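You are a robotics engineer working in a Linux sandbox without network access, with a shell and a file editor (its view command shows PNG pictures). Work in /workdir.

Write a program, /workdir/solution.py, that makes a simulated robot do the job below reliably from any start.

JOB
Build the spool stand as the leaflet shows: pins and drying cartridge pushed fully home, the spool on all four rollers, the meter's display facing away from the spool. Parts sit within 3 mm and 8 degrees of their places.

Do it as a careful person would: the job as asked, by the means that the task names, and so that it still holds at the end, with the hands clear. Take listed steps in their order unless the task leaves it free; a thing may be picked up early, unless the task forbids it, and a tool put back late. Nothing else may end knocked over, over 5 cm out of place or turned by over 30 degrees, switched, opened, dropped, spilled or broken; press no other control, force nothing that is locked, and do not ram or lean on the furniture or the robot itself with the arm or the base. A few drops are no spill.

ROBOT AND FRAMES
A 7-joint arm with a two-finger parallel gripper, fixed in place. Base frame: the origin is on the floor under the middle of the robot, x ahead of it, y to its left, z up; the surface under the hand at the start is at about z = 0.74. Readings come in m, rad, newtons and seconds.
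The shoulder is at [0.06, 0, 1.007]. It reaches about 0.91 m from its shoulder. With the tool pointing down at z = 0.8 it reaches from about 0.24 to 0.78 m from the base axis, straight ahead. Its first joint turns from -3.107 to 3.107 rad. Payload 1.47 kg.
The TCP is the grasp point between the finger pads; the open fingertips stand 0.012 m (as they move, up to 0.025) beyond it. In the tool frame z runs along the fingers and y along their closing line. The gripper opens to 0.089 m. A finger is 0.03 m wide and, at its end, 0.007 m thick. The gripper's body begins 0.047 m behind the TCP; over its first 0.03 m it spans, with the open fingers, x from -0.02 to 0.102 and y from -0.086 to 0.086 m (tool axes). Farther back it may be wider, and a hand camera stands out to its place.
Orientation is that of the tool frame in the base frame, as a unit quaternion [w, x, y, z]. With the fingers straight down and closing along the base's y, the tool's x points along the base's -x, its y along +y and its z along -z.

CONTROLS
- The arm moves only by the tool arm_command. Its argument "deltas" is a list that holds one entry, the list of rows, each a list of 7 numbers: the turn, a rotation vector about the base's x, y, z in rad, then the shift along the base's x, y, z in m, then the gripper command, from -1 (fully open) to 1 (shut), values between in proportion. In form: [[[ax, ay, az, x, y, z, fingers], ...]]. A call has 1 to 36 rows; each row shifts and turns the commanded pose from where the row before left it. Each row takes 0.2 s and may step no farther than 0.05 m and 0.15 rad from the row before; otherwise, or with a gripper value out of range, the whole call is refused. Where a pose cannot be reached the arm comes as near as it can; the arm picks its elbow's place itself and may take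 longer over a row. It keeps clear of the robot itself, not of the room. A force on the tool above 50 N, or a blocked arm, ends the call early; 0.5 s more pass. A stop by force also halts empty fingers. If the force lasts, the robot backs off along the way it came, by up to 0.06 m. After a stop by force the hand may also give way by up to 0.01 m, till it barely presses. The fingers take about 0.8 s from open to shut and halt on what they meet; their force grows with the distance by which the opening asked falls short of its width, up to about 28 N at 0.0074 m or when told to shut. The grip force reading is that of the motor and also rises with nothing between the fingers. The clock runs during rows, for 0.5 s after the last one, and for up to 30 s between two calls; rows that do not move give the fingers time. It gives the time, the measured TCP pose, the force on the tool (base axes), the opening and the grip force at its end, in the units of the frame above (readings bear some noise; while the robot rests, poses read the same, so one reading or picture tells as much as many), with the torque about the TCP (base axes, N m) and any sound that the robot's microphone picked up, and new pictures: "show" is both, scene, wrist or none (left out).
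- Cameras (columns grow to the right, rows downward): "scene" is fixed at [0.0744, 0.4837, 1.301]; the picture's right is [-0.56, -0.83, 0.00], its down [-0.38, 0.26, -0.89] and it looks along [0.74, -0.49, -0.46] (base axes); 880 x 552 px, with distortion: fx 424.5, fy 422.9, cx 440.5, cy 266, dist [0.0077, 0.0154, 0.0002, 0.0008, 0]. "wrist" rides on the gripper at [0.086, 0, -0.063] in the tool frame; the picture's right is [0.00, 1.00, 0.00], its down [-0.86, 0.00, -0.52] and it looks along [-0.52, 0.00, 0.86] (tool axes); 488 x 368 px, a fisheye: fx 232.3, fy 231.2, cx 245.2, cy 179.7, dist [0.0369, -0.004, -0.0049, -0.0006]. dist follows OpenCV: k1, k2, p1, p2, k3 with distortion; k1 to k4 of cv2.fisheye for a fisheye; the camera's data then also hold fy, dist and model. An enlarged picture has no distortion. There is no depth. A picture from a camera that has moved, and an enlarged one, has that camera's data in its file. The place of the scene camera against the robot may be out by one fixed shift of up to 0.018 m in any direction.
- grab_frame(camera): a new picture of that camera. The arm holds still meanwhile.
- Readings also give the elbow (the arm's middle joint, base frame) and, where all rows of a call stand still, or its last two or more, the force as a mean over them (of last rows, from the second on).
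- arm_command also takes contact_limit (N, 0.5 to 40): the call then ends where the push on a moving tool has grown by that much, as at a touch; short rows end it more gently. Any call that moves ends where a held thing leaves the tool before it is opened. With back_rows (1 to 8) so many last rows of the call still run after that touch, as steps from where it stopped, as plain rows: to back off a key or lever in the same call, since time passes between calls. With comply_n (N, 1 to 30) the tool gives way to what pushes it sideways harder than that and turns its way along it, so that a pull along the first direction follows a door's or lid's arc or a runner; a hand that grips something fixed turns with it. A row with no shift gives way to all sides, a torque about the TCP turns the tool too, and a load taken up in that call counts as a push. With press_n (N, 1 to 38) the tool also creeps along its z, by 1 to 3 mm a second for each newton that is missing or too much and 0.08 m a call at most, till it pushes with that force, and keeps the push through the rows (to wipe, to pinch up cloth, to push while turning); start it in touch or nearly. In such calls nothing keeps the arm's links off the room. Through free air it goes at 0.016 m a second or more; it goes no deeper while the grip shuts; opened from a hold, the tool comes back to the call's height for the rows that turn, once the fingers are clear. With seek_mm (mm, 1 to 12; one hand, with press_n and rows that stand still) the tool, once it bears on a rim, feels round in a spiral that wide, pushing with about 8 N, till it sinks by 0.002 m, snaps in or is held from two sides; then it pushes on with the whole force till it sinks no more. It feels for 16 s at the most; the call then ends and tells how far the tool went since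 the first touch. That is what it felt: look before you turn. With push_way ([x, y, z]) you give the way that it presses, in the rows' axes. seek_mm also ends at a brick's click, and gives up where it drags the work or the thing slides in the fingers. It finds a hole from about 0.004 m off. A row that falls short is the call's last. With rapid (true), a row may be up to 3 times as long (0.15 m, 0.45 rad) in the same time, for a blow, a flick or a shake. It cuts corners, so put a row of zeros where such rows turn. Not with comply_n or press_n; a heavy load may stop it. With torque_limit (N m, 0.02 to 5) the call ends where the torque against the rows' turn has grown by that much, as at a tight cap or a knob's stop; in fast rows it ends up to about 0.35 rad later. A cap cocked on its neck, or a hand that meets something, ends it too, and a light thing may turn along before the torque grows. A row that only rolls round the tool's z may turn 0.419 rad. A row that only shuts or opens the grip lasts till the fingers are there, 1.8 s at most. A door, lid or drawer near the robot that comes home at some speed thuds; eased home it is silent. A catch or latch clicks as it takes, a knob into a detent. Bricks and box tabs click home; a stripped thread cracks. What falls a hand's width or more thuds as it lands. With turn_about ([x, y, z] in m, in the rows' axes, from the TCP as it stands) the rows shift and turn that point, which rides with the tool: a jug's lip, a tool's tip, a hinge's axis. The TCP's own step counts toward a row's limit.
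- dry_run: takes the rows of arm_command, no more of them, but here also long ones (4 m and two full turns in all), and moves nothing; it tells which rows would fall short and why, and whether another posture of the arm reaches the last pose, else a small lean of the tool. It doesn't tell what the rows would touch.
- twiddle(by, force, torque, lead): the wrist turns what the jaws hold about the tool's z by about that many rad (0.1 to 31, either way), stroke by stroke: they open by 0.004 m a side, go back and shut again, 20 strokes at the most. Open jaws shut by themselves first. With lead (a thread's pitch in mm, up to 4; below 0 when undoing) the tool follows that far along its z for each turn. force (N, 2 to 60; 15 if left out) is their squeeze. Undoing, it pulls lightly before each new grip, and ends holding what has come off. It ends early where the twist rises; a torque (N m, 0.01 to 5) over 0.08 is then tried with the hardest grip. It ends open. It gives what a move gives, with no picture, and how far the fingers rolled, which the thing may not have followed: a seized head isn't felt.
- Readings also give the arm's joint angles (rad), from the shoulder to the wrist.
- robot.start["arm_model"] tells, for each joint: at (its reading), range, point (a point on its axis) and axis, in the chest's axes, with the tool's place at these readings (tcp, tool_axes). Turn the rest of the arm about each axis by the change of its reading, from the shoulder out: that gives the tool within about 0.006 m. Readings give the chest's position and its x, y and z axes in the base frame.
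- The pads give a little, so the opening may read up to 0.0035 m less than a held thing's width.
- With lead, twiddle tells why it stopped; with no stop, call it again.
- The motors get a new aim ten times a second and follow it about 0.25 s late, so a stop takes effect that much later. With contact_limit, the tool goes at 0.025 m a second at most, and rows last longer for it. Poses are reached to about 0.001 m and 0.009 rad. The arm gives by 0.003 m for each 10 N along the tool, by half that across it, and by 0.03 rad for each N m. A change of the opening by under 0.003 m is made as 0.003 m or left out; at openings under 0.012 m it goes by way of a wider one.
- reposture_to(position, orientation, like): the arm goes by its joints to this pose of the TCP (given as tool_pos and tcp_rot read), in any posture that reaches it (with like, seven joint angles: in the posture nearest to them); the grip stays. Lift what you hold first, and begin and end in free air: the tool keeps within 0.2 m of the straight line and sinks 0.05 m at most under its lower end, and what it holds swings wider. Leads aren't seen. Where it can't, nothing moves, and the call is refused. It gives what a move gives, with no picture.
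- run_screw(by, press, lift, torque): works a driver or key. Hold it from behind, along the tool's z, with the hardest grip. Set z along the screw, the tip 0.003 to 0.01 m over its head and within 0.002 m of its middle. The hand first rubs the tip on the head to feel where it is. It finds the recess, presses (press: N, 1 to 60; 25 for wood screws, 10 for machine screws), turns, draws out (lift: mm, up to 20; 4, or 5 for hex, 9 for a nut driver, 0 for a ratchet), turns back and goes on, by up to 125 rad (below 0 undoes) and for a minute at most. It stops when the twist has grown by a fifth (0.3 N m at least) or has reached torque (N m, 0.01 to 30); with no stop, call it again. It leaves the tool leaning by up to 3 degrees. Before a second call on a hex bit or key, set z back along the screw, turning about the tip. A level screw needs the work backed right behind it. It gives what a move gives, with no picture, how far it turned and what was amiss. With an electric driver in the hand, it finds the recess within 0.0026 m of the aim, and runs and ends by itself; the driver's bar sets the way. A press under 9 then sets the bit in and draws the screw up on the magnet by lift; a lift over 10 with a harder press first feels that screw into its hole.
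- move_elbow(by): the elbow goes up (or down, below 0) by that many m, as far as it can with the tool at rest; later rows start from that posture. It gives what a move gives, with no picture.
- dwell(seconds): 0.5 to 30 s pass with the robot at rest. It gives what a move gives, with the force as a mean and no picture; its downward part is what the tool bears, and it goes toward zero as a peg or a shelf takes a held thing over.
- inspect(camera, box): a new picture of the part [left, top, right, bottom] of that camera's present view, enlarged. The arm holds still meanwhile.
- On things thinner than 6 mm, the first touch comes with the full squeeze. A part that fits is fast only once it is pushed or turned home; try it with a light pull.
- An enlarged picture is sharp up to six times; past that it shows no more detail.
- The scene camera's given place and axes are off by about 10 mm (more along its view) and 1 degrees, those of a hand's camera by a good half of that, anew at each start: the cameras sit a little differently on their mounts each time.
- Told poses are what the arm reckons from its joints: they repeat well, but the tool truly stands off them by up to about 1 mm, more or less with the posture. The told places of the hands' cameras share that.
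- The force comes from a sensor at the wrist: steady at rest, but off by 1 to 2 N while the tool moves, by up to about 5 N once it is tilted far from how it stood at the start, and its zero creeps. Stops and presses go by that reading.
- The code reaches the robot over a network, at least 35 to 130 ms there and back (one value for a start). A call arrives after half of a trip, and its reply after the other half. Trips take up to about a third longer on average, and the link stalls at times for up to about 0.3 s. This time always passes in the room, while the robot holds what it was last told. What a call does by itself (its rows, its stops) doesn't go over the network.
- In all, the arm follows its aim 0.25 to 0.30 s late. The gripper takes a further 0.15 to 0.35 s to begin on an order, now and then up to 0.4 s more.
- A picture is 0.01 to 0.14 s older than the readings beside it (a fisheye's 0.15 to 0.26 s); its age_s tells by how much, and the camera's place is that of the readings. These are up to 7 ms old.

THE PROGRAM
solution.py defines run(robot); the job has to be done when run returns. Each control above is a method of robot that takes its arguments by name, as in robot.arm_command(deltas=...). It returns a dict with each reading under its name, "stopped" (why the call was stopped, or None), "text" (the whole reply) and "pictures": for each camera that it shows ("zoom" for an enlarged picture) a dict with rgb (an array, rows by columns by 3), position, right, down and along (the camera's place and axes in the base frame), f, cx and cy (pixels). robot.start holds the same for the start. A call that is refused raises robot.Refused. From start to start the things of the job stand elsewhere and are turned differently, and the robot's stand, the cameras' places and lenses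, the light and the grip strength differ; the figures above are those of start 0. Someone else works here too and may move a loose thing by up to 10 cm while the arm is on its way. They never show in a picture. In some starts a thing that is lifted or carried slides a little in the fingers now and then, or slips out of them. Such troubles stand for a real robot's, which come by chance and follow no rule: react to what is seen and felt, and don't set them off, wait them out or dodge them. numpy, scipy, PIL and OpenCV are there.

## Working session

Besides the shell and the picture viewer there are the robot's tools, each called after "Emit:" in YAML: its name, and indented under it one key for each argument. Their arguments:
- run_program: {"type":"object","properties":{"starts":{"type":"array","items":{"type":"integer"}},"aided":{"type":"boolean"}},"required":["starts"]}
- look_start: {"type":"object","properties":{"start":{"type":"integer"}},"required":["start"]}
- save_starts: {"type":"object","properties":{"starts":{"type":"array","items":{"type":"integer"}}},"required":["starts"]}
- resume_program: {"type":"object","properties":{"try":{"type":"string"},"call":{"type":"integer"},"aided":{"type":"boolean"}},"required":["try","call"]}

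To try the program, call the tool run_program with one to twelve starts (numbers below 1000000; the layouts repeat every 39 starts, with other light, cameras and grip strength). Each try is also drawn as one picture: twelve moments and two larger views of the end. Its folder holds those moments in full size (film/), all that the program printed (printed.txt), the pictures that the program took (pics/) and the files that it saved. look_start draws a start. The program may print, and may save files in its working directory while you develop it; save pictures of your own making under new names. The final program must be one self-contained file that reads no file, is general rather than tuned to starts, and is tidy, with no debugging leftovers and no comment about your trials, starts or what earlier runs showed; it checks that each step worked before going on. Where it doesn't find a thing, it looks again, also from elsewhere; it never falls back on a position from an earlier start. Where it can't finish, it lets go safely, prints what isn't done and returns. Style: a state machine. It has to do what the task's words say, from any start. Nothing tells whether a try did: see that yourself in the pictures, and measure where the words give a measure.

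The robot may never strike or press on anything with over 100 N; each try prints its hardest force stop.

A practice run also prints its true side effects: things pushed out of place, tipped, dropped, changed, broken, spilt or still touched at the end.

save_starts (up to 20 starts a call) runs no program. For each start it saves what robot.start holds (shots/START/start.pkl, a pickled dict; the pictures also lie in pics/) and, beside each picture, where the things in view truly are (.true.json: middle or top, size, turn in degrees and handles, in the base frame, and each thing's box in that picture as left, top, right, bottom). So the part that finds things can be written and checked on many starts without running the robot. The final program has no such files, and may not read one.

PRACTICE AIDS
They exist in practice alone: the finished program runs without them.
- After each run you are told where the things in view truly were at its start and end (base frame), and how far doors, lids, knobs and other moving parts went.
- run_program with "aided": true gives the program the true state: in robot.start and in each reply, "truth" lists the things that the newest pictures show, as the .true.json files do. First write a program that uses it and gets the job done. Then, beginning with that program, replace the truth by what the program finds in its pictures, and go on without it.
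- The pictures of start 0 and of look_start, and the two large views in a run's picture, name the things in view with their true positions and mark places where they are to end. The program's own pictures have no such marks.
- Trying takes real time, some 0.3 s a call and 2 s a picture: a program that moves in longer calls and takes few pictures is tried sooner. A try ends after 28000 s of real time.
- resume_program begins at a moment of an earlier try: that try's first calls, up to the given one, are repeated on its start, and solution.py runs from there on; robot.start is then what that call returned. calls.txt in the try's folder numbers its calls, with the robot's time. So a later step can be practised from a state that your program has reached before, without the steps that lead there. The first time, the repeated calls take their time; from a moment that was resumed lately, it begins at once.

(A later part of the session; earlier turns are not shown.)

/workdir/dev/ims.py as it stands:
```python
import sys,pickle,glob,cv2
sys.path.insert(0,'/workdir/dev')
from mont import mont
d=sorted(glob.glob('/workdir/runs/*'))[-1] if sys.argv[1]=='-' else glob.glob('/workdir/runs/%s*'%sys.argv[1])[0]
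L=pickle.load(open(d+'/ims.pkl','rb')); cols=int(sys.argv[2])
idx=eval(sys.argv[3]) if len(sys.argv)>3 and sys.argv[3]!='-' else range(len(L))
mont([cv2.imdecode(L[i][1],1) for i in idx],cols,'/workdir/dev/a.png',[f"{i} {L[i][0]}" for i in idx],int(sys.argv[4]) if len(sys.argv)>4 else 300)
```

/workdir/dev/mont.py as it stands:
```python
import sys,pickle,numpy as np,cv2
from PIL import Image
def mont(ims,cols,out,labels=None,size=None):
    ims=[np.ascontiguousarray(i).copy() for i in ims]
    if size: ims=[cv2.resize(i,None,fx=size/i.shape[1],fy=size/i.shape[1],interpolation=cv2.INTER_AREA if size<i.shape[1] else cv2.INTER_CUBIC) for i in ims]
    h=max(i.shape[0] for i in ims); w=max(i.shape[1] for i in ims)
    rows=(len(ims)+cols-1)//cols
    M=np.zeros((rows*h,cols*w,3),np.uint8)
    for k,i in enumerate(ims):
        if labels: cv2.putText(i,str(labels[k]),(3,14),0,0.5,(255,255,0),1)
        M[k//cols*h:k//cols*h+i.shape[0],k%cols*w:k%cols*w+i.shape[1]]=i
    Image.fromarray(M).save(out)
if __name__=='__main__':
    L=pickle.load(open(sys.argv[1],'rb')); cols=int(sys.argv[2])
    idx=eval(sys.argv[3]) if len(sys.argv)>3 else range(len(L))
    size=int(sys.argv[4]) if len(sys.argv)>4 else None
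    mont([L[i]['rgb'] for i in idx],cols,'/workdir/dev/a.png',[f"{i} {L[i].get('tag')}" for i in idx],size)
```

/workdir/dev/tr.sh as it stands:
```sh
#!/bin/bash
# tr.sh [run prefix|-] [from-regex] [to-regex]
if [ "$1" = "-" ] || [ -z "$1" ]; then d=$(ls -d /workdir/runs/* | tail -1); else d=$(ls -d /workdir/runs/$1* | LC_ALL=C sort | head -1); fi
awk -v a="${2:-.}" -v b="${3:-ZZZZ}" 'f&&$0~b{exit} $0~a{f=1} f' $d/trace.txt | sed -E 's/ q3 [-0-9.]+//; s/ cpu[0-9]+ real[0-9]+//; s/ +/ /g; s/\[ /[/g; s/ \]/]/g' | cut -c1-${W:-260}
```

```bash
cd /workdir; W=170 dev/tr.sh 036_start155 344 378 | head -120; cat dev/rv.py; cat dev/trace.py
```

```text
 c6 t15 22 [344.3 326.8 1098.4] e [0.4 -0.4 0.3] 4 F [0.1, 0.1, 0.0] w88.8/0 q7 1.9 
 c7 t22 5 [343.7 327.3 953.6] e [-0.2 0.1 0.5] 2 F [-0.2, 0.0, 0.3] w88.8/0 q7 1.9 
 c9 t25 12 [380.7 402. 953.3] e [-0. -0.1 0.2] 3 F [-0.3, 0.1, 0.3] w88.8/0 q7 0.8 
 c11 t28 13 [311.8 457.8 953.2] e [0.3 -0. 0.1] 7 F [-0.1, 0.2, 0.0] w88.8/0 q7 -0.4 
 c13 t32 12 [246.4 405.7 953.2] e [0.2 -0.1 0.1] 5 F [-0.3, 0.3, 0.1] w88.8/0 q7 -1.8 
 #1 calibrate base [305.1 385.4 740.5] [-0.1 0.1 161.1] d [-7.9 -3.5 0.5 1.5 -2.7 22.9] m0.97 s0.77 c1.00 seen1.00 = 1.27
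 #2 calibrate base [310.9 385. 740.2] [-0.1 -0.2 161.] d [-0.1 -3.4 3.6 3. 2.3 -3.4] m1.27 s0.83 c1.00 seen1.00 = 1.33
 #3 calibrate base [312.8 391.1 740.4] [0.1 -0.2 161.] d [-0.2 2.2 0.4 -0.5 4.5 -4.] m1.51 s0.83 c0.99 seen1.00 = 1.33
 #4 calibrate base [306.7 394. 740.6] [0.4 -0.2 161.] d [-4.3 4.7 -2.9 -5.8 6.5 21.2] m1.04 s0.83 c1.00 seen1.00 = 1.33
 #5 calibrate base [308.2 389.3 740.1] [0. -0.1 160.9] d [0.2 0.2 0.1 -0.3 1.1 26.8] m0.91 s0.77 c1.00 seen1.00 = 1.27
 #6 calibrate base [308. 389.1 739.8] [0.1 -0.1 160.9] d [-0.1 -0. -0.2 -1.1 1.6 26.5] m0.95 s0.83 c1.00 seen1.00 = 1.33
 #7 calibrate base [308.3 388.9 740.] [0. -0. 160.9] d [0.3 -0.2 -0. -0.5 0.2 -26.2] m0.90 s0.83 c0.99 seen1.00 = 1.33
 #8 calibrate base [307.6 389.2 740.1] [0.2 -0.3 160.8] d [-0.5 0.1 0.1 -1.7 5.4 25.1] m0.99 s0.83 c1.00 seen1.00 = 1.33
== survey None c14
 c15 t49 21 [74. 429.7 1098.5] e [0.4 -0.1 -0.4] 4 F [0.4, 0.7, -0.9] w88.8/0 q7 -0.4 
 c17 t52 2 [73.9 429.5 1099.4] e [0.3 -0.3 0.5] 3 F [0.2, 0.7, -0.6] w88.8/0 q7 0.1 
 c19 t54 9 [270.7 341.5 1099.2] e [-0. -0.4 0.3] 5 F [0.8, 0.5, -0.6] w88.8/0 q7 0.2 
 c21 t57 9 [401.1 169.6 1099.2] e [-0.4 -0.7 0.3] 3 F [1.1, 0.1, 0.0] w88.8/0 q7 0.2 
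 #9 find_base base [309. 390.8 740.4] [0. -0. 161.] d [0.5 0.9 0.4 -0. 0.1 -18.1] m1.41 s0.82 c0.99 seen1.00 = 1.32
 leaflet [500. 630. 740.] [0. 0. -48.]
 c23 t67 25 [182. 601.6 1098.4] e [-0.7 -0.1 -0.5] 5 F [0.2, 0.3, 0.1] w88.8/0 q7 -1.4 
 c24 t71 4 [188.7 620.8 1015.2] e [0.2 0. 0.4] 6 F [-0.3, 0.3, 0.1] w88.8/0 q7 -1.4 
 #13 identify spool [252.7 601. 825.9] [0. -0.2 136.] d [0.7 -0.2 -1.3 3.1 3.2 1.3] m1.31 s0.88 c0.77 seen1.00 = 1.27
 settled False stored True others [(1.27, 86), (1.15, 87), (1.14, 87), (0.91, 70)]
 c26 t79 18 [518.8 380.6 1015.] e [-0.5 -0.4 0.2] 2 F [-0.5, 0.3, 0.0] w88.8/0 q7 -0.1 
 c28 t85 4 [519.7 380.7 931.7] e [0.4 -0.3 -0.4] 3 F [-0.2, 0.3, 0.0] w88.8/0 q7 -0.1 
 #14 identify cartridge [482.3 345.1 775.9] [0. 0. 99.8] d [1. -0.7 -0.1 -0.1 -0. 67.] m0.59 s0.95 c0.32 seen1.00 = 1.11
 settled True stored True others [(1.11, 36), (0.57, 28), (0.56, 28), (0.64, 25)]
 c30 t92 7 [434.9 262.4 932.1] e [0.4 -0.3 0.] 6 F [0.1, 0.2, -0.2] w88.8/0 q7 0.1 
 c31 t94 2 [435.4 263. 901.8] e [0.9 0.3 -0.2] 4 F [-0.1, 0.5, 0.0] w88.8/0 q7 0.1 
 #15 identify roller [403.8 244.6 763.6] [-0. 0. 157.8] d [0.3 0.2 0. -0. -0. 101.5] m0.90 s0.95 c1.00 seen0.94 = 1.45
 settled True stored True others [(1.45, 24), (1.17, 15), (1.12, 15), (0.51, 6)]
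 c33 t100 13 [147.6 476.5 901.9] e [0. 0.1 -0.1] 3 F [0.0, 0.2, -0.1] w88.8/0 q7 0.1 
 #16 identify roller [137.2 441.6 763.6] [-0. -0. 145.2] d [0. 0. 0. 0. 0. -48.6] m1.23 s0.95 c0.93 seen0.95 = 1.42
 settled True stored True others [(1.42, 24), (1.08, 15), (1.07, 15), (0.45, 6)]
 c35 t104 4 [181.1 521.7 901.8] e [0.6 -0.3 -0.2] 4 F [0.0, 0.2, -0.2] w88.8/0 q7 0.1 
 #17 identify roller [169.3 487. 763.6] [-0. 0. 145.3] d [-2.4 -0.5 -0. -0. -0. -46.4] m1.26 s0.96 c0.89 seen0.94 = 1.40
 settled True stored True others [(1.4, 24), (1.11, 15), (1.02, 15), (0.44, 6)]
 c37 t110 14 [415.2 208.6 901.7] e [0.9 -0.4 -0.3] 3 F [0.0, 0.3, -0.2] w88.8/0 q7 0.1 
 #18 identify roller [382.5 192.9 763.6] [0. 0. 157.9] d [0.3 0.1 -0. -0. -0.1 -105.6] m0.95 s0.96 c0.99 seen0.94 = 1.45
 settled True stored True others [(1.45, 24), (1.17, 15), (1.15, 15), (0.55, 6)]
 c39 t117 16 [75. 527.5 905.2] e [0.1 0.5 -0.2] 4 F [0.0, 0.2, 0.1] w88.8/0 q7 0.1 
 #19 identify pin [80.2 481.2 763.4] [-0. -0. -35.1] d [-0.1 0.5 -0.1 -0. -0. -53.7] m1.58 s0.93 c1.00 seen1.00 = 1.43
 settled True stored True others [(1.05, 7), (1.02, 8), (1.01, 23), (0.96, 7)]
 c41 t125 18 [515.4 229.3 905.1] e [0.6 0.1 -0.3] 5 F [0.1, 0.3, -0.4] w88.8/0 q7 -0.0 
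 #20 identify pin [467.6 218. 763.5] [-0. -0. 158.1] d [-0.2 -0.4 -0. 0. 0. 35.9] m1.57 s0.93 c1.00 seen1.00 = 1.43
 settled True stored True others [(1.04, 7), (1.04, 7), (0.98, 8), (0.98, 8)]
 c43 t134 18 [109.4 572.9 905.2] e [0.6 0.3 -0.2] 3 F [0.0, 0.3, -0.2] w88.8/0 q7 0.1 
 #21 identify pin [112.9 526.9 763.5] [-0. -0. -35.] d [0.3 0.4 -0. -0. -0. -52.9] m1.58 s0.95 c0.96 seen1.00 = 1.43
 settled True stored True others [(1.03, 8), (1.02, 7), (0.98, 23), (0.72, 19)]
 c45 t142 18 [495.7 173.9 905.2] e [0.8 -0.7 -0.2] 5 F [-0.2, 0.6, 0.0] w88.8/0 q7 0.0 
 #22 identify pin [446.4 166. 763.5] [-0. -0. 158.1] d [-0.2 -0.4 -0. 0. 0. -32.8] m1.56 s0.92 c1.00 seen1.00 = 1.42
 settled True stored True others [(1.05, 7), (1.01, 7), (0.97, 8), (0.95, 8)]
 c47 t148 7 [645.4 174.2 938.9] e [1. -0.3 -0.2] 7 F [-0.2, 0.3, 0.0] w88.8/0 q7 -0.1 
 #23 identify guide [594.8 160.8 781.5] [-0. -0. 146.8] d [0.4 -0.1 -0. 0.1 0. 48.9] m1.63 s0.92 c0.97 seen0.88 = 1.41
 settled True stored True others [(1.4, 41), (1.25, 37), (1.23, 37), (0.61, 10)]
 c49 t157 17 [568.6 451.2 939.2] e [0.8 0.6 0.1] 3 F [-0.2, 0.5, -0.3] w88.8/0 q7 -1.5 
 c50 t159 2 [568.4 450.6 899.] e [0.6 0. -0.3] 5 F [-0.1, 0.2, 0.0] w88.8/0 q7 -1.5 
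 #24 identify meter [591.7 418.6 755.9] [-0. 0. 69.8] d [-1.5 0.8 -0.1 -0.1 -0.1 170.5] m0.67 s0.90 c0.87 seen1.00 = 1.34
 settled True stored False others [(1.33, 16), (0.87, 16), (0.87, 16), (0.77, 16)]
 c52 t165 5 [557.6 439. 899.1] e [-0. -0.1 -0.2] 2 F [0.0, 0.2, -0.1] w88.8/0 q7 -1.9 
 #25 identify meter [591.9 418.5 755.8] [-0. 0. 69.7] d [-0.2 0.2 0.2 -0.2 -0.1 170.1] m0.72 s0.78 c0.92 seen1.00 = 1.24
 settled True stored False others [(1.24, 16), (0.9, 16), (0.9, 16), (0.81, 16)]
 display True 1.0 0.510257435293502 1.0 [591.9 418.5 755.8] [-0. 0. 69.7]
== choose None c53
== draw_base roller 1 c53
== choose roller 1 c53
== reach roller 1 c53
 c54 t182 1 [557.7 439. 899.1] e [0.1 -0.1 -0.2] 4 F [-0.1, 0.2, -0.1] w41.6/0 q7 -1.9 
 c55 t187 25 [404.1 244.7 899.5] e [0.3 0.1 0.2] 8 F [0.1, 0.3, -0.3] w41.6/0 q7 1.0 
 c56 t191 3 [403.8 244.4 826.3] e [-0. -0.2 -0.2] 7 F [-0.1, 0.1, -0.3] w41.6/0 q7 1.0 
 #27 refit roller [403.7 245. 763.5] [-0. -0. 157.9] d [-0.1 0.4 -0.1 0. 0.1 1.6] m1.63 s0.89 c1.00 seen0.92 = 1.39
== grasp roller 1 c57
 c58 t194 5 [404.2 244.6 775.9] e [0.5 -0.4 -0.5] 8 F [-0.1, 0.4, 0.0] w41.6/0 q7 0.9 
 c59 t196 1 [404.2 244.5 776.] e [0.5 -0.5 -0.4] 8 F [-0.2, 0.4, -0.2] w29.6/18 q7 0.9 
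== lift roller 1 c59 held [0. -0. 12.9] [180. -0. 180.]
 c60 t197 4 [404.2 244.6 796.3] e [0.5 -0.4 -0.1] 8 F [-0.1, 0.1, -0.3] w29.6/18 q7 0.9 
 #28 sight_held roller [403.9 245. 783.7] [-0.1 0.1 157.5] d [-0.4 0.4 0.3 0.3 0.8 -0.1] m1.39 s0.90 c0.99 seen0.95 = 1.39
== carry roller 1 c61 held [-0.5 -0.2 12.6] [180. 0.1 -180.]
 c62 t203 22 [333.1 396.1 831.5] e [0.4 -0.1 0.2] 3 F [0.1, 0.3, -0.6] w29.6/18 q7 1.3 
== align roller 1 c62 held [-0.5 -0.2 12.6] [180. 0.1 -180.]
 #29 sight_held roller [332.7 396.5 818.9] [-0. 0.1 160.7] d [0. 0. -0. -0.5 -1.3 -1.] m1.30 s0.88 c0.97 seen0.95 = 1.37
 #30 sight_base base [308.7 389.1 739.9] [0. 0. 160.9] d [0.7 -0. -0.1 -0.8 -0.2 -33.7] m1.14 s0.85 c1.00 seen0.85 = 1.34
 c65 t204 2 [334.4 396.2 824.1] e [1. 0. -0.1] 4 F [-0.3, 0.5, -0.2] w29.6/18 q7 1.2 
 #31 sight_held roller [334. 396.6 811.4] [0.1 0.2 160.6] d [-0. 0. -0.1 -0.4 -1.2 -0.8] m1.35 s0.86 c0.99 seen0.95 = 1.36
 #32 sight_base base [308.6 389.1 740.2] [0. 0. 160.9] d [-0.2 0. 0.2 -0.9 -0.1 0.2] m1.05 s0.82 c0.99 seen0.33 = 1.32
== lower_in roller 1 c66 held [-0.5 -0.3 12.7] [180. -0.1 -179.9]
 c67 t206 3 [333.6 396.2 821.9] e [0.3 0. 0.3] 6 F [-0.1, 0.2, -0.1] w29.6/18 q7 1.2 
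 c68 t208 21 [333.8 396.7 819.6] e [0.5 0.5 -0.] 6 F [-0.2, 0.2, 0.2] w29.6/18 q7 1.2 STOP
 c69 t209 19 [334. 396.9 819.6] e [0.7 0.7 -0.] 9 F [0.0, 0.6, 0.3] w29.6/18 q7 1.2 STOP
 c70 t220 3 [329.3 396.9 813.4] e [-4. 0.7 -6.2] 11 F [0.6, 0.6, -0.1] w29.6/18 q7 1.3 STOP the tool went since the first touch: [-0.0049, 0.0002, -0.0062] stopped in row
 c71 t222 12 [329.3 396.8 813.4] e [0. -0.1 0.] 2 F [0.1, -0.1, 0.5] w29.6/18 q7 1.3 STOP
 c72 t223 13 [329.2 396.8 812.9] e [-0.1 -0.1 0.1] 3 F [0.0, -0.1, -0.3] w29.6/18 q7 1.3 STOP
 #33 sight_base base [308.5 389.1 740.2] [0. 0. 161.] d [-0.1 0. 0.2 -0.5 -0.2 -34.2] m0.43 s0.81 c0.24 seen0.21 = 0.93
 #34 sight_held roller [328.2 397.5 802.3] [-0.2 0.5 160.6] d [-0.6 0.2 2.1 -1.5 -4.3 -0.] m0.65 s0.37 c0.97 seen0.95 = 0.86
 #35 sight_held roller [325.4 398.2 798.4] [-0.2 5.8 160.5] d [-3. 0.7 -1.8 -44.1 -124.8 -0.5] m0.81 s0.52 c1.00 seen0.94 = 1.02
 #36 sight_held roller [328.4 397.4 803.3] [-0.2 21. 161.] d [-4.1 1.4 2.6 -16. -45.3 9.3] m1.76 s0.92 c0.99 seen0.97 = 1.41
 c74 t226 3 [329. 396.7 828.7] e [-0.3 -0.2 0.3] 2 F [0.1, 0.3, -0.3] w29.6/18 q7 1.3 
== carry roller 1 c74 held [-1. -0.3 9.6] [-179.9 -20.9 179.6]
 c75 t234 33 [328.9 398.1 827.9] e [0.1 -0.2 0.4] 4 F [0.5, 0.1, 0.1] w29.6/18 q7 -1.2 
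== align roller 1 c75 held [-1. -0.3 9.6] [-179.9 -20.9 179.6]
 #37 sight_held roller [333. 396.4 819.3] [0.1 -0.3 -18.8] d [0.1 -0. -0. -0.8 -2.3 1.6] m1.39 s0.94 c0.95 seen0.98 = 1.41
 #38 sight_base base [308.2 388.1 739.9] [0.1 -0. 161.] d [-0.2 -1. -0.1 -1.3 1.1 -35.1] m1.20 s0.82 c0.95 seen0.75 = 1.29
 c78 t235 2 [328. 397.1 820.2] e [-0.5 -0.2 -0.] 5 F [0.6, 0.1, 0.1] w29.6/17 q7 -1.2 
 #39 sight_held roller [332.1 395.4 811.5] [-0. 0.2 -18.8] d [0. -0. -0. 0.5 1.4 0.7] m1.47 s0.95 c0.95 seen0.98 = 1.42
 #40 sight_base base [308.1 388.2 739.9] [0.1 -0.1 161.] d [-0.1 0.1 -0.1 -1.1 1.7 0.6] m0.90 s0.92 c0.93 seen0.27 = 1.38
== lower_in roller 1 c79 held [-1.1 -0.3 9.7] [-179.8 -20.8 179.4]
 c80 t237 3 [328.3 397.6 817.6] e [-0.1 0.1 0.4] 4 F [0.6, -0.4, 0.1] w29.6/18 q7 -1.2 
 c81 t242 21 [328.6 398.1 790.9] e [0.2 0.6 -0.] 4 F [0.6, 0.0, 0.4] w29.6/18 q7 -1.1 STOP
 #41 sight_base base [308. 388.9 740.4] [0.1 -0.1 160.9] d [-0.2 0.7 0.4 -0.8 1.8 -1.1] m0.47 s0.97 c0.91 seen0.13 = 1.42
 #42 sight_held roller [332.6 396.4 782.2] [-0. 0.2 -18.7] d [-0.1 0. 0. -0. -0.1 2.] m1.06 s0.98 c0.50 seen0.69 = 1.23
== release roller 1 c82 held [-1. -0.3 9.6] [-179.8 -20.8 179.3]
 c83 t244 1 [328.6 398.1 790.9] e [0.2 0.6 -0.] 4 F [0.7, 0.2, 0.1] w41.6/0 q7 -1.1 
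 c84 t245 6 [312.1 403.6 837.2] e [0.4 0.2 -0.5] 4 F [0.7, -0.3, -0.1] w41.6/0 q7 -1.2 
== check roller 1 c84
 #43 sight_base base [308.2 388.6 740.1] [0.1 -0.1 160.9] d [0.2 -0.3 0.1 -1.4 2.1 -0.2] m0.52 s0.93 c0.91 seen0.15 = 1.38
 #44 sight_fitted roller [332.8 396.2 782.] [0.1 0.2 161.1] d [0.2 0.1 -0.3 -1.5 -4.3 2.5] m1.55 s0.91 c0.84 seen0.80 = 1.33
Fitted: roller 1, 0.3 mm and 0.3 degrees off.
== choose roller 1 c85
== reach roller 2 c85
import sys,pickle,glob
sys.path.insert(0,'/workdir/dev')
from core import *
from mont import mont
np.set_printoptions(suppress=True,precision=2,linewidth=170)
def show(T): return f"{np.round(T[:3,3]*1e3,1)} {np.round(Rotation.from_matrix(T[:3,:3]).as_euler('xyz',True),1)}"
def P(x,y,z,rx=0,ry=0,rz=0): return pose(Rotation.from_euler('xyz',[rx,ry,rz],True).as_matrix(),np.array([x,y,z])*MM)
class Run:
    def __init__(s,r):
        s.d=sorted(glob.glob('/workdir/runs/*'))[-1] if r=='-' else sorted(glob.glob('/workdir/runs/%s*'%r))[0]
        s.L=pickle.load(open(s.d+'/views.pkl','rb'))
    def at(s,i):
        c,n,p,g,m,r=s.L[i]; p=dict(p); p['rgb']=cv2.imdecode(p['rgb'],1); return View(p,g,m,r)
    def idx(s,k): return max(i for i,e in enumerate(s.L) if e[1]<=k)
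    def view(s,k): return s.at(s.idx(k))
def draw(v,shape,T,others=(),k=3,crop=True):
    im=cv2.resize(np.clip(v.rgb,0,255).astype(np.uint8),None,fx=k,fy=k,interpolation=cv2.INTER_CUBIC); o=Outline(v,shape,T,others)
    u=(o.pixels+.5)*k-.5
    for p,b in zip(u,o.outer): cv2.circle(im,tuple(np.round(p*16).astype(int).tolist()),16,(255,0,255) if b else (0,255,255),-1,cv2.LINE_AA,4)
    if crop:
        c=(u.min(0)+u.max(0))/2; h=int((u.max(0)-u.min(0)).max()*.6); im=cv2.getRectSubPix(im,(2*h,2*h),tuple(c.tolist()))
    return im
def snap(run,c,name=None):
    S,st=pickle.load(open(Run(run).d+'/snaps.pkl','rb')); s=[v for k,v in S.items() if k[0]==c and name in(None,k[1])][0]
    K={k.name:k for k in KINDS}; w=World(Chain(st))
    for k in('base','leaflet','table','bare_spots','seated'): setattr(w,k,s[k])
    w.loose=[Thing(K[n],*r) for n,*r in s['loose']]; w.empty_holders=[(K[n].holder,T) for n,T in s['empty']]
    return w,s
def surveys(run):
    """groups of consecutive fisheye frames taken by a survey"""
    R=Run(run); G={}
    for i,e in enumerate(R.L):
        if e[2].get('model')=='fisheye': G.setdefault(e[1],[]).append(i)
    return R,[g for g in G.values() if len(g)>1]


# ================= development trace =================
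import pickle as _pk, time as _tm, sys as _sys, traceback as _tb
np.set_printoptions(suppress=True,precision=3,linewidth=170)
_F=[None]; _IMS=[]
def _log(*a):
    if _F[0] is None: _F[0]=open('trace.txt','w')
    print(*a,file=_F[0],flush=True)
def _show(T): return f"{np.round(T[:3,3]*1e3,1)} {np.round(Rotation.from_matrix(T[:3,:3]).as_euler('xyz',True),1)}"
_NAMES={id(BASE):'base',**{id(k.shape):k.name for k in KINDS}}
def _note(f,tag):
    v=f.views[0]; im=np.clip(v.rgb,0,255).astype(np.uint8); o=Outline(v,f.shape,f.T,f.others)
    for u,a,b in zip(o.pixels,o.rim,o.outer):
        cv2.circle(im,tuple(np.round(u*16).astype(int).tolist()),12,(255,0,255) if b else (255,255,0) if a else (0,255,255),-1,cv2.LINE_AA,4)
    n=_NAMES[id(f.shape)]; _IMS.append((f"{n} {f.score:.2f}",cv2.imencode('.jpg',im)[1]))
    _log(f"   #{len(_IMS)-1} {tag} {n}",_show(f.T),'d',np.round(change(f.guess,f.T)*1e3,1),'m%.2f s%.2f c%.2f seen%.2f = %.2f'%(f.match,f.sharp,f.colour,f.seen,f.score))
    return f
_bf,_id,_send,_dl,_mt,_rf=best_fit,identify,Arm.send,settle_display,chart,refit
_Q=[0]
def best_fit(*a,**k):
    f=_bf(*a,**k); return f if _Q[0] else _note(f,_sys._getframe(1).f_code.co_name)
def refit(v,thing,*a):
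    f=_rf(v,thing,*a)
    if _Q[0]: _Q.append((f,thing))
    return f
def identify(*a,**k):
    _Q[:]=[1]; r=_id(*a,**k); L=sorted(_Q[1:],key=lambda p:-p[0].score-.1*p[1].settled); _Q[:]=[0]
    _note(L[0][0],'identify'); _log('     settled',L[0][1].settled,'stored',L[0][1].stored,'others',[(round(float(f.score),2),round(f.T[2,3]*1e3-740)) for f,t in L[1:5]]); return r
def settle_display(views,m):
    r=_dl(views,m); view=max(views,key=lambda v:facing(v.eye,m.T)); T=m.T
    side=np.sign(apply(inv(T),view.eye)[1]); face=np.array([(x,7*side,z) for x in np.linspace(-10,10,15) for z in np.linspace(0,10,8)])*MM
    _log('   display',r,side,facing(view.eye,T),sample(view.tone(BLACK),view.project(apply(T,face))[None]).mean(),_show(T)); _IMS.append(('disp',cv2.imencode('.jpg',np.clip(view.rgb,0,255).astype(np.uint8))[1])); return r
_dt=World.detour
def _detour(self,*a):
    r=_dt(self,*a); _log('   detour',r and len(r)); return r
World.detour=_detour
def chart(views):
    r=_mt(views); l=find_leaflet(r); _log('   leaflet',None if l is None else _show(l))
    for v in views: _IMS.append(('frame',cv2.imencode('.jpg',np.clip(v.rgb,0,255).astype(np.uint8))[1]))
    return r
_vw=Eyes.view; _PICS=[]
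def _v(self,picture):
    v=_vw(self,picture); _PICS.append((_N[0],len(_IMS),{k:(cv2.imencode('.png',x)[1] if k=='rgb' else x) for k,x in picture.items()},self.gain,self.mount_error,{k:self.arm.reading[k] for k in('tool_pos','opening')})); return v
Eyes.view=_v
def _s(self,steps,**k):
    ok=_send(self,steps,**k); R=self.reading; e=change(self.aim,self.tool)*1e3; gf=R['grip_force']
    extra=[l for l in R['text'].split('\n') if l.split(':')[0] not in('time','tool_pos','tcp_rot','force','mean force','moment','opening','grip_force','joint angles','elbow','chest position','chest axes',"joints allow a turn about the tool's z of",'truth') and 'as much as was asked' not in l]
    _log('  c%d t%.0f'%(_N[0],R['time']),len(steps),np.round(self.tool[:3,3]*1e3,1),'e',np.round(e[:3],1),'%.0f'%norm(e[3:]),'F',R['force'],'w%.1f/%.0f'%(R['opening']*1e3,gf),'q3 %.1f q7 %.1f'%(self.joints[2],self.joints[6]),'' if ok else 'STOP',*extra)
    if 'left the tool' in R['text']:
        for _ in range(4):
            g=self.robot.grab_frame(camera='scene'); _IMS.append(('slip',cv2.imencode('.jpg',g['pictures']['scene']['rgb'])[1])); _log('   slip pic',len(_IMS)-1,g.get('time'))
    return ok
Arm.send=_s
_N=[0]
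class _Count:
    def __init__(s,r): s._r=r
    def __getattr__(s,n):
        f=getattr(s._r,n)
        if n in('start','Refused'): return f
        def g(**k):
            _N[0]+=1; return f(**k)
        return g
_print=print
def print(*a,**k):
    if 'file' in k or not str(a[0]).startswith(('Fitted','The roller sl','The pin sl')): _print(*a,**k)
    else: _log(*a)
def run(robot):
    job=Job(_Count(robot)); state=job.locate; snaps={}; t0=_tm.time()
    try:
        while state:
            _log(f"== {state.__name__} {job.step and job.step.name} c{_N[0]} cpu{_tm.process_time():.0f} real{_tm.time()-t0:.0f}"+(f" held {_show(job.held)}" if job.held is not None else ''))
            if state.__name__=='choose':
                for s in STEPS:
                    if any(s.name.startswith(x) for x in SKIP): job.world.seated.setdefault(s.name,s.seat)
            w=job.world; snaps[_N[0],state.__name__]=dict(base=w.base,leaflet=w.leaflet,table=w.table,bare_spots=w.bare_spots,seated=dict(w.seated),loose=[(t.kind.name,t.T,t.settled,t.stored) for t in w.loose],empty=[(next(k.name for k in KINDS if k.holder is s),T) for s,T in w.empty_holders],aim=job.arm.aim,joints=job.arm.joints,held=job.held,step=job.step and job.step.name)
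            if state.__name__=='report' and job.world.base is not None: print('base yaw %.0f'%math.degrees(heading(job.world.base[:3,0])))
            state=job.perform(state)
    finally:
        _pk.dump(_IMS,open('ims.pkl','wb')); _pk.dump((snaps,{k:v for k,v in robot.start.items() if k!='pictures'}),open('snaps.pkl','wb')); _pk.dump(_PICS,open('views.pkl','wb'))
```

```bash
cd /workdir; grep -n "" dev/tr.sh; awk '/== reach spool/{f=1} f' runs/036_start155/trace.txt | cut -c1-190 | head -70; python3 dev/ims.py 036_start144 3 "[10,11,12,1,3,7]" 480
```

```text
1:#!/bin/bash
2:# tr.sh [run prefix|-] [from-regex] [to-regex]
3:if [ "$1" = "-" ] || [ -z "$1" ]; then d=$(ls -d /workdir/runs/* | tail -1); else d=$(ls -d /workdir/runs/$1* | LC_ALL=C sort | head -1); fi
4:awk -v a="${2:-.}" -v b="${3:-ZZZZ}" 'f&&$0~b{exit} $0~a{f=1} f' $d/trace.txt | sed -E 's/ q3 [-0-9.]+//; s/ cpu[0-9]+ real[0-9]+//; s/ +/ /g; s/\[ /[/g; s/ \]/]/g' | cut -c1-${W:-260}
== reach spool c344 cpu125 real1116
  c345 t650 1 [331.  502.3 909.1] e [-0.   0.2 -0.1] 3 F [0.0, -0.1, 0.2] w56.1/0 q3 -0.0 q7 0.1 
  c346 t652 7 [252.5 601.1 953.7] e [-0.5  0.4 -0.9] 7 F [0.1, -0.1, -0.2] w56.1/0 q3 0.0 q7 0.5 
  c347 t654 2 [252.6 601.2 929. ] e [-0.4  0.5 -0.6] 5 F [-0.1, -0.2, 0.2] w56.1/0 q3 0.0 q7 0.5 
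   #181 refit spool [251.5 601.4 827.2] [  0.   -0.  135.9] d [-1.2  0.5  1.3 -2.4 -2.5 -2. ] m1.37 s0.88 c0.70 seen1.00 = 1.23
== grasp spool c348 cpu126 real1121
  c349 t657 6 [251.7 601.6 880.7] e [ 0.2  0.2 -0.2] 6 F [0.2, -0.2, 0.1] w56.1/0 q3 0.0 q7 0.5 
  c350 t659 1 [251.9 601.6 880.9] e [ 0.4  0.2 -0. ] 3 F [0.2, -0.2, 0.0] w44.1/17 q3 0.0 q7 0.5 
== lift spool c350 cpu126 real1125 held [-0.   0.  53.7] [-180.    0.  -90.]
  c351 t661 4 [251.7 601.9 901.4] e [0.2 0.5 0.5] 5 F [0.0, -0.5, 1.7] w44.1/17 q3 0.0 q7 0.5 
   #182 sight_held spool [251.9 602.2 847. ] [ -0.2  -0.  135.9] d [ 0.1  0.1 -0.7 -0.7 -0.7  0.5] m0.17 s0.11 c0.31 seen0.96 = 0.26
   #183 sight_held spool [256.6 606.8 855. ] [  1.8  -0.9 134.4] d [  6.1   6.1   7.2   9.1   9.4 -25.5] m0.29 s0.22 c0.29 seen1.00 = 0.37
   #184 sight_held spool [253.4 603.5 846.1] [ 17.8  -1.1 134.2] d [ 13.1  13.3  -4.2  12.1  12.5 -28.6] m0.43 s0.34 c0.37 seen0.96 = 0.53
== carry spool c352 cpu127 real1130 held [-0.   0.  53.7] [-180.    0.  -90.]
  c353 t666 19 [312.2 364.7 936. ] e [ 0.4  0.3 -0. ] 8 F [0.1, 0.0, -3.3] w44.1/16 q3 -0.1 q7 -0.3 
  c354 t668 2 [312.4 364.8 929.1] e [0.6 0.4 0.8] 8 F [0.2, 0.8, -1.4] w44.1/17 q3 -0.1 q7 -0.3 
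== align spool c354 cpu127 real1139 held [-0.   0.  53.7] [-180.    0.  -90.]
   #185 sight_held spool [312.5 364.8 875. ] [ -0.    0.3 165.1] d [-0.   0.  -0.5 -0.4 -1.7  0.5] m0.15 s0.14 c0.37 seen0.97 = 0.33
   #186 sight_held spool [314.3 370.9 881. ] [  4.   -1.2 164.3] d [  2.8   9.7   5.4   6.   22.2 -14.3] m0.24 s0.17 c0.25 seen0.98 = 0.30
   #187 sight_held spool [313.1 366.3 871.3] [ 18.   -0.7 163.7] d [  4.8  17.5  -6.7   4.1  15.3 -23.7] m0.50 s0.29 c0.42 seen0.96 = 0.50
== carry spool c355 cpu128 real1141 held [-0.   0.  53.7] [-180.    0.  -90.]
  c356 t670 4 [311.9 364.6 935.9] e [ 0.1  0.2 -0.1] 4 F [0.3, -0.4, -3.3] w44.1/16 q3 -0.1 q7 -0.3 
  c357 t672 2 [312.1 364.9 929. ] e [0.3 0.5 0.7] 4 F [0.4, 0.5, -2.0] w44.1/16 q3 -0.1 q7 -0.3 
== align spool c357 cpu128 real1148 held [-0.   0.  53.7] [-180.    0.  -90.]
   #188 sight_held spool [312.2 364.9 874.8] [ -0.1   0.3 165.6] d [-0.  -0.  -0.5 -0.6 -2.4  0.3] m0.17 s0.15 c0.36 seen0.96 = 0.33
   #189 sight_held spool [314.7 373.9 885.2] [ -0.1  -1.  164.7] d [  2.4   9.    9.9   4.7  18.2 -15.6] m0.27 s0.17 c0.20 seen0.98 = 0.28
   #190 sight_held spool [312.8 366.5 870.9] [ 17.9  -0.8 164.3] d [  4.7  17.6  -7.    4.3  16.3 -22.7] m0.50 s0.30 c0.43 seen0.96 = 0.51
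== carry spool c358 cpu130 real1150 held [-0.   0.  53.7] [-180.    0.  -90.]
  c359 t674 4 [312.  364.4 935.4] e [ 0.2  0.  -0.6] 4 F [-0.2, -0.2, -3.4] w44.1/16 q3 -0.1 q7 -0.3 
  c360 t676 2 [312.1 364.9 928.9] e [0.3 0.5 0.6] 4 F [0.4, 0.5, -1.6] w44.1/16 q3 -0.1 q7 -0.3 
== align spool c360 cpu130 real1156 held [-0.   0.  53.7] [-180.    0.  -90.]
   #191 sight_held spool [312.2 365.  874.8] [ -0.1   0.3 165.5] d [-0.   0.1 -0.4 -0.6 -2.4 -0.3] m0.16 s0.17 c0.37 seen0.97 = 0.36
   #192 sight_held spool [314.3 372.3 881.7] [  1.9  -1.1 164.4] d [  2.5   9.2   6.4   5.3  20.2 -19.9] m0.28 s0.17 c0.23 seen0.99 = 0.28
   #193 sight_held spool [312.7 366.3 869.5] [ 17.9  -1.  164.6] d [  4.6  17.4  -8.3   4.7  18.2 -17.1] m0.50 s0.28 c0.44 seen0.96 = 0.50
== carry spool c361 cpu131 real1159 held [-0.   0.  53.7] [-180.    0.  -90.]
  c362 t678 4 [311.8 364.1 935.4] e [ 0.  -0.3 -0.6] 4 F [0.2, -0.3, -3.4] w44.1/17 q3 -0.0 q7 -0.3 
  c363 t679 2 [312.1 364.7 929.1] e [0.3 0.3 0.8] 2 F [0.2, 0.5, -1.4] w44.1/16 q3 -0.0 q7 -0.3 
== align spool c363 cpu131 real1166 held [-0.   0.  53.7] [-180.    0.  -90.]
   #194 sight_held spool [312.2 364.8 875. ] [ -0.1   0.2 165.5] d [-0.   0.1 -0.4 -0.7 -2.7 -0.2] m0.15 s0.15 c0.37 seen0.97 = 0.34
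   #195 sight_held spool [313.9 370.8 880.3] [  3.9  -1.2 164.9] d [  2.6   9.6   4.7   5.6  21.6 -12.1] m0.23 s0.19 c0.26 seen1.00 = 0.32
   #196 sight_held spool [312.7 366.3 869.4] [ 17.9  -1.  164.6] d [  4.7  17.6  -8.6   4.9  18.8 -15.9] m0.50 s0.31 c0.43 seen0.96 = 0.53
== carry spool c364 cpu132 real1168 held [-0.   0.  53.7] [-180.    0.  -90.]
== set_down spool c364 cpu132 real1168 held [-0.   0.  53.7] [-180.    0.  -90.]
  c365 t685 15 [460.3 430.  909.7] e [ 0.3 -0.  -0.5] 6 F [0.1, -0.2, -3.8] w44.1/16 q3 -0.2 q7 0.8 
  c366 t688 2 [460.6 430.1 883.5] e [ 0.6  0.1 -1.3] 5 F [0.0, 0.1, -2.4] w44.1/16 q3 -0.2 q7 0.7 STOP
== give_up spool c366 cpu133 real1183 held [-0.   0.  53.7] [-180.    0.  -90.]
  c367 t690 7 [461.1 430.5 908.8] e [ 1.1  0.5 -1.4] 6 F [0.0, 0.0, -3.4] w44.1/16 q3 -0.2 q7 0.8 
  c368 t692 2 [460.4 429.8 883.5] e [ 0.2 -0.3 -1.1] 5 F [0.2, -0.3, -2.2] w44.1/16 q3 -0.2 q7 0.7 STOP
  c369 t695 13 [460.5 430.2 906.5] e [ 0.5  0.2 -1.5] 2 F [0.3, -0.5, -3.5] w44.1/16 q3 -0.1 q7 0.0 
  c370 t698 2 [461.5 430.2 883.5] e [ 1.5  0.2 -0.9] 2 F [0.4, 0.1, -2.6] w44.1/16 q3 -0.1 q7 0.0 STOP
  c371 t701 12 [461.4 430.5 908.9] e [ 1.4  0.5 -1.3] 0 F [0.3, -0.2, -3.4] w44.1/16 q3 -0.2 q7 0.8 
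  c372 t703 2 [460.4 430.1 883.3] e [ 0.1  0.  -1.3] 2 F [0.0, -0.2, -2.0] w44.1/16 q3 -0.2 q7 0.8 STOP
  c373 t706 13 [460.  430.2 906.3] e [ 0.   0.2 -1.7] 2 F [0.1, -0.3, -3.4] w44.1/16 q3 -0.0 q7 0.0 
  c374 t708 2 [461.8 430.6 883.3] e [ 1.8  0.6 -1.2] 2 F [0.1, -0.2, -2.4] w44.1/16 q3 -0.0 q7 0.0 STOP
  c375 t709 38 [461.8 430.5 883.3] e [1.8 0.5 0. ] 2 F [0.2, 0.0, -2.3] w44.1/17 q3 -0.0 q7 0.0 STOP
  c376 t711 1 [461.8 430.5 883.3] e [1.8 0.5 0. ] 2 F [0.2, 0.0, 0.1] w55.6/0 q3 -0.0 q7 0.0 
  c377 t712 6 [461.7 430.4 933.5] e [1.7 0.4 0.2] 2 F [0.3, -0.4, -0.2] w55.6/0 q3 -0.0 q7 0.0 
== park spool c377 cpu134 real1213
  c378 t714 3 [462.1 431.  999.9] e [ 2.1  1.  -0.1] 2 F [0.0, -0.5, -0.4] w56.1/0 q3 -0.0 q7 0.0 
== report spool c378 cpu134 real1213
```

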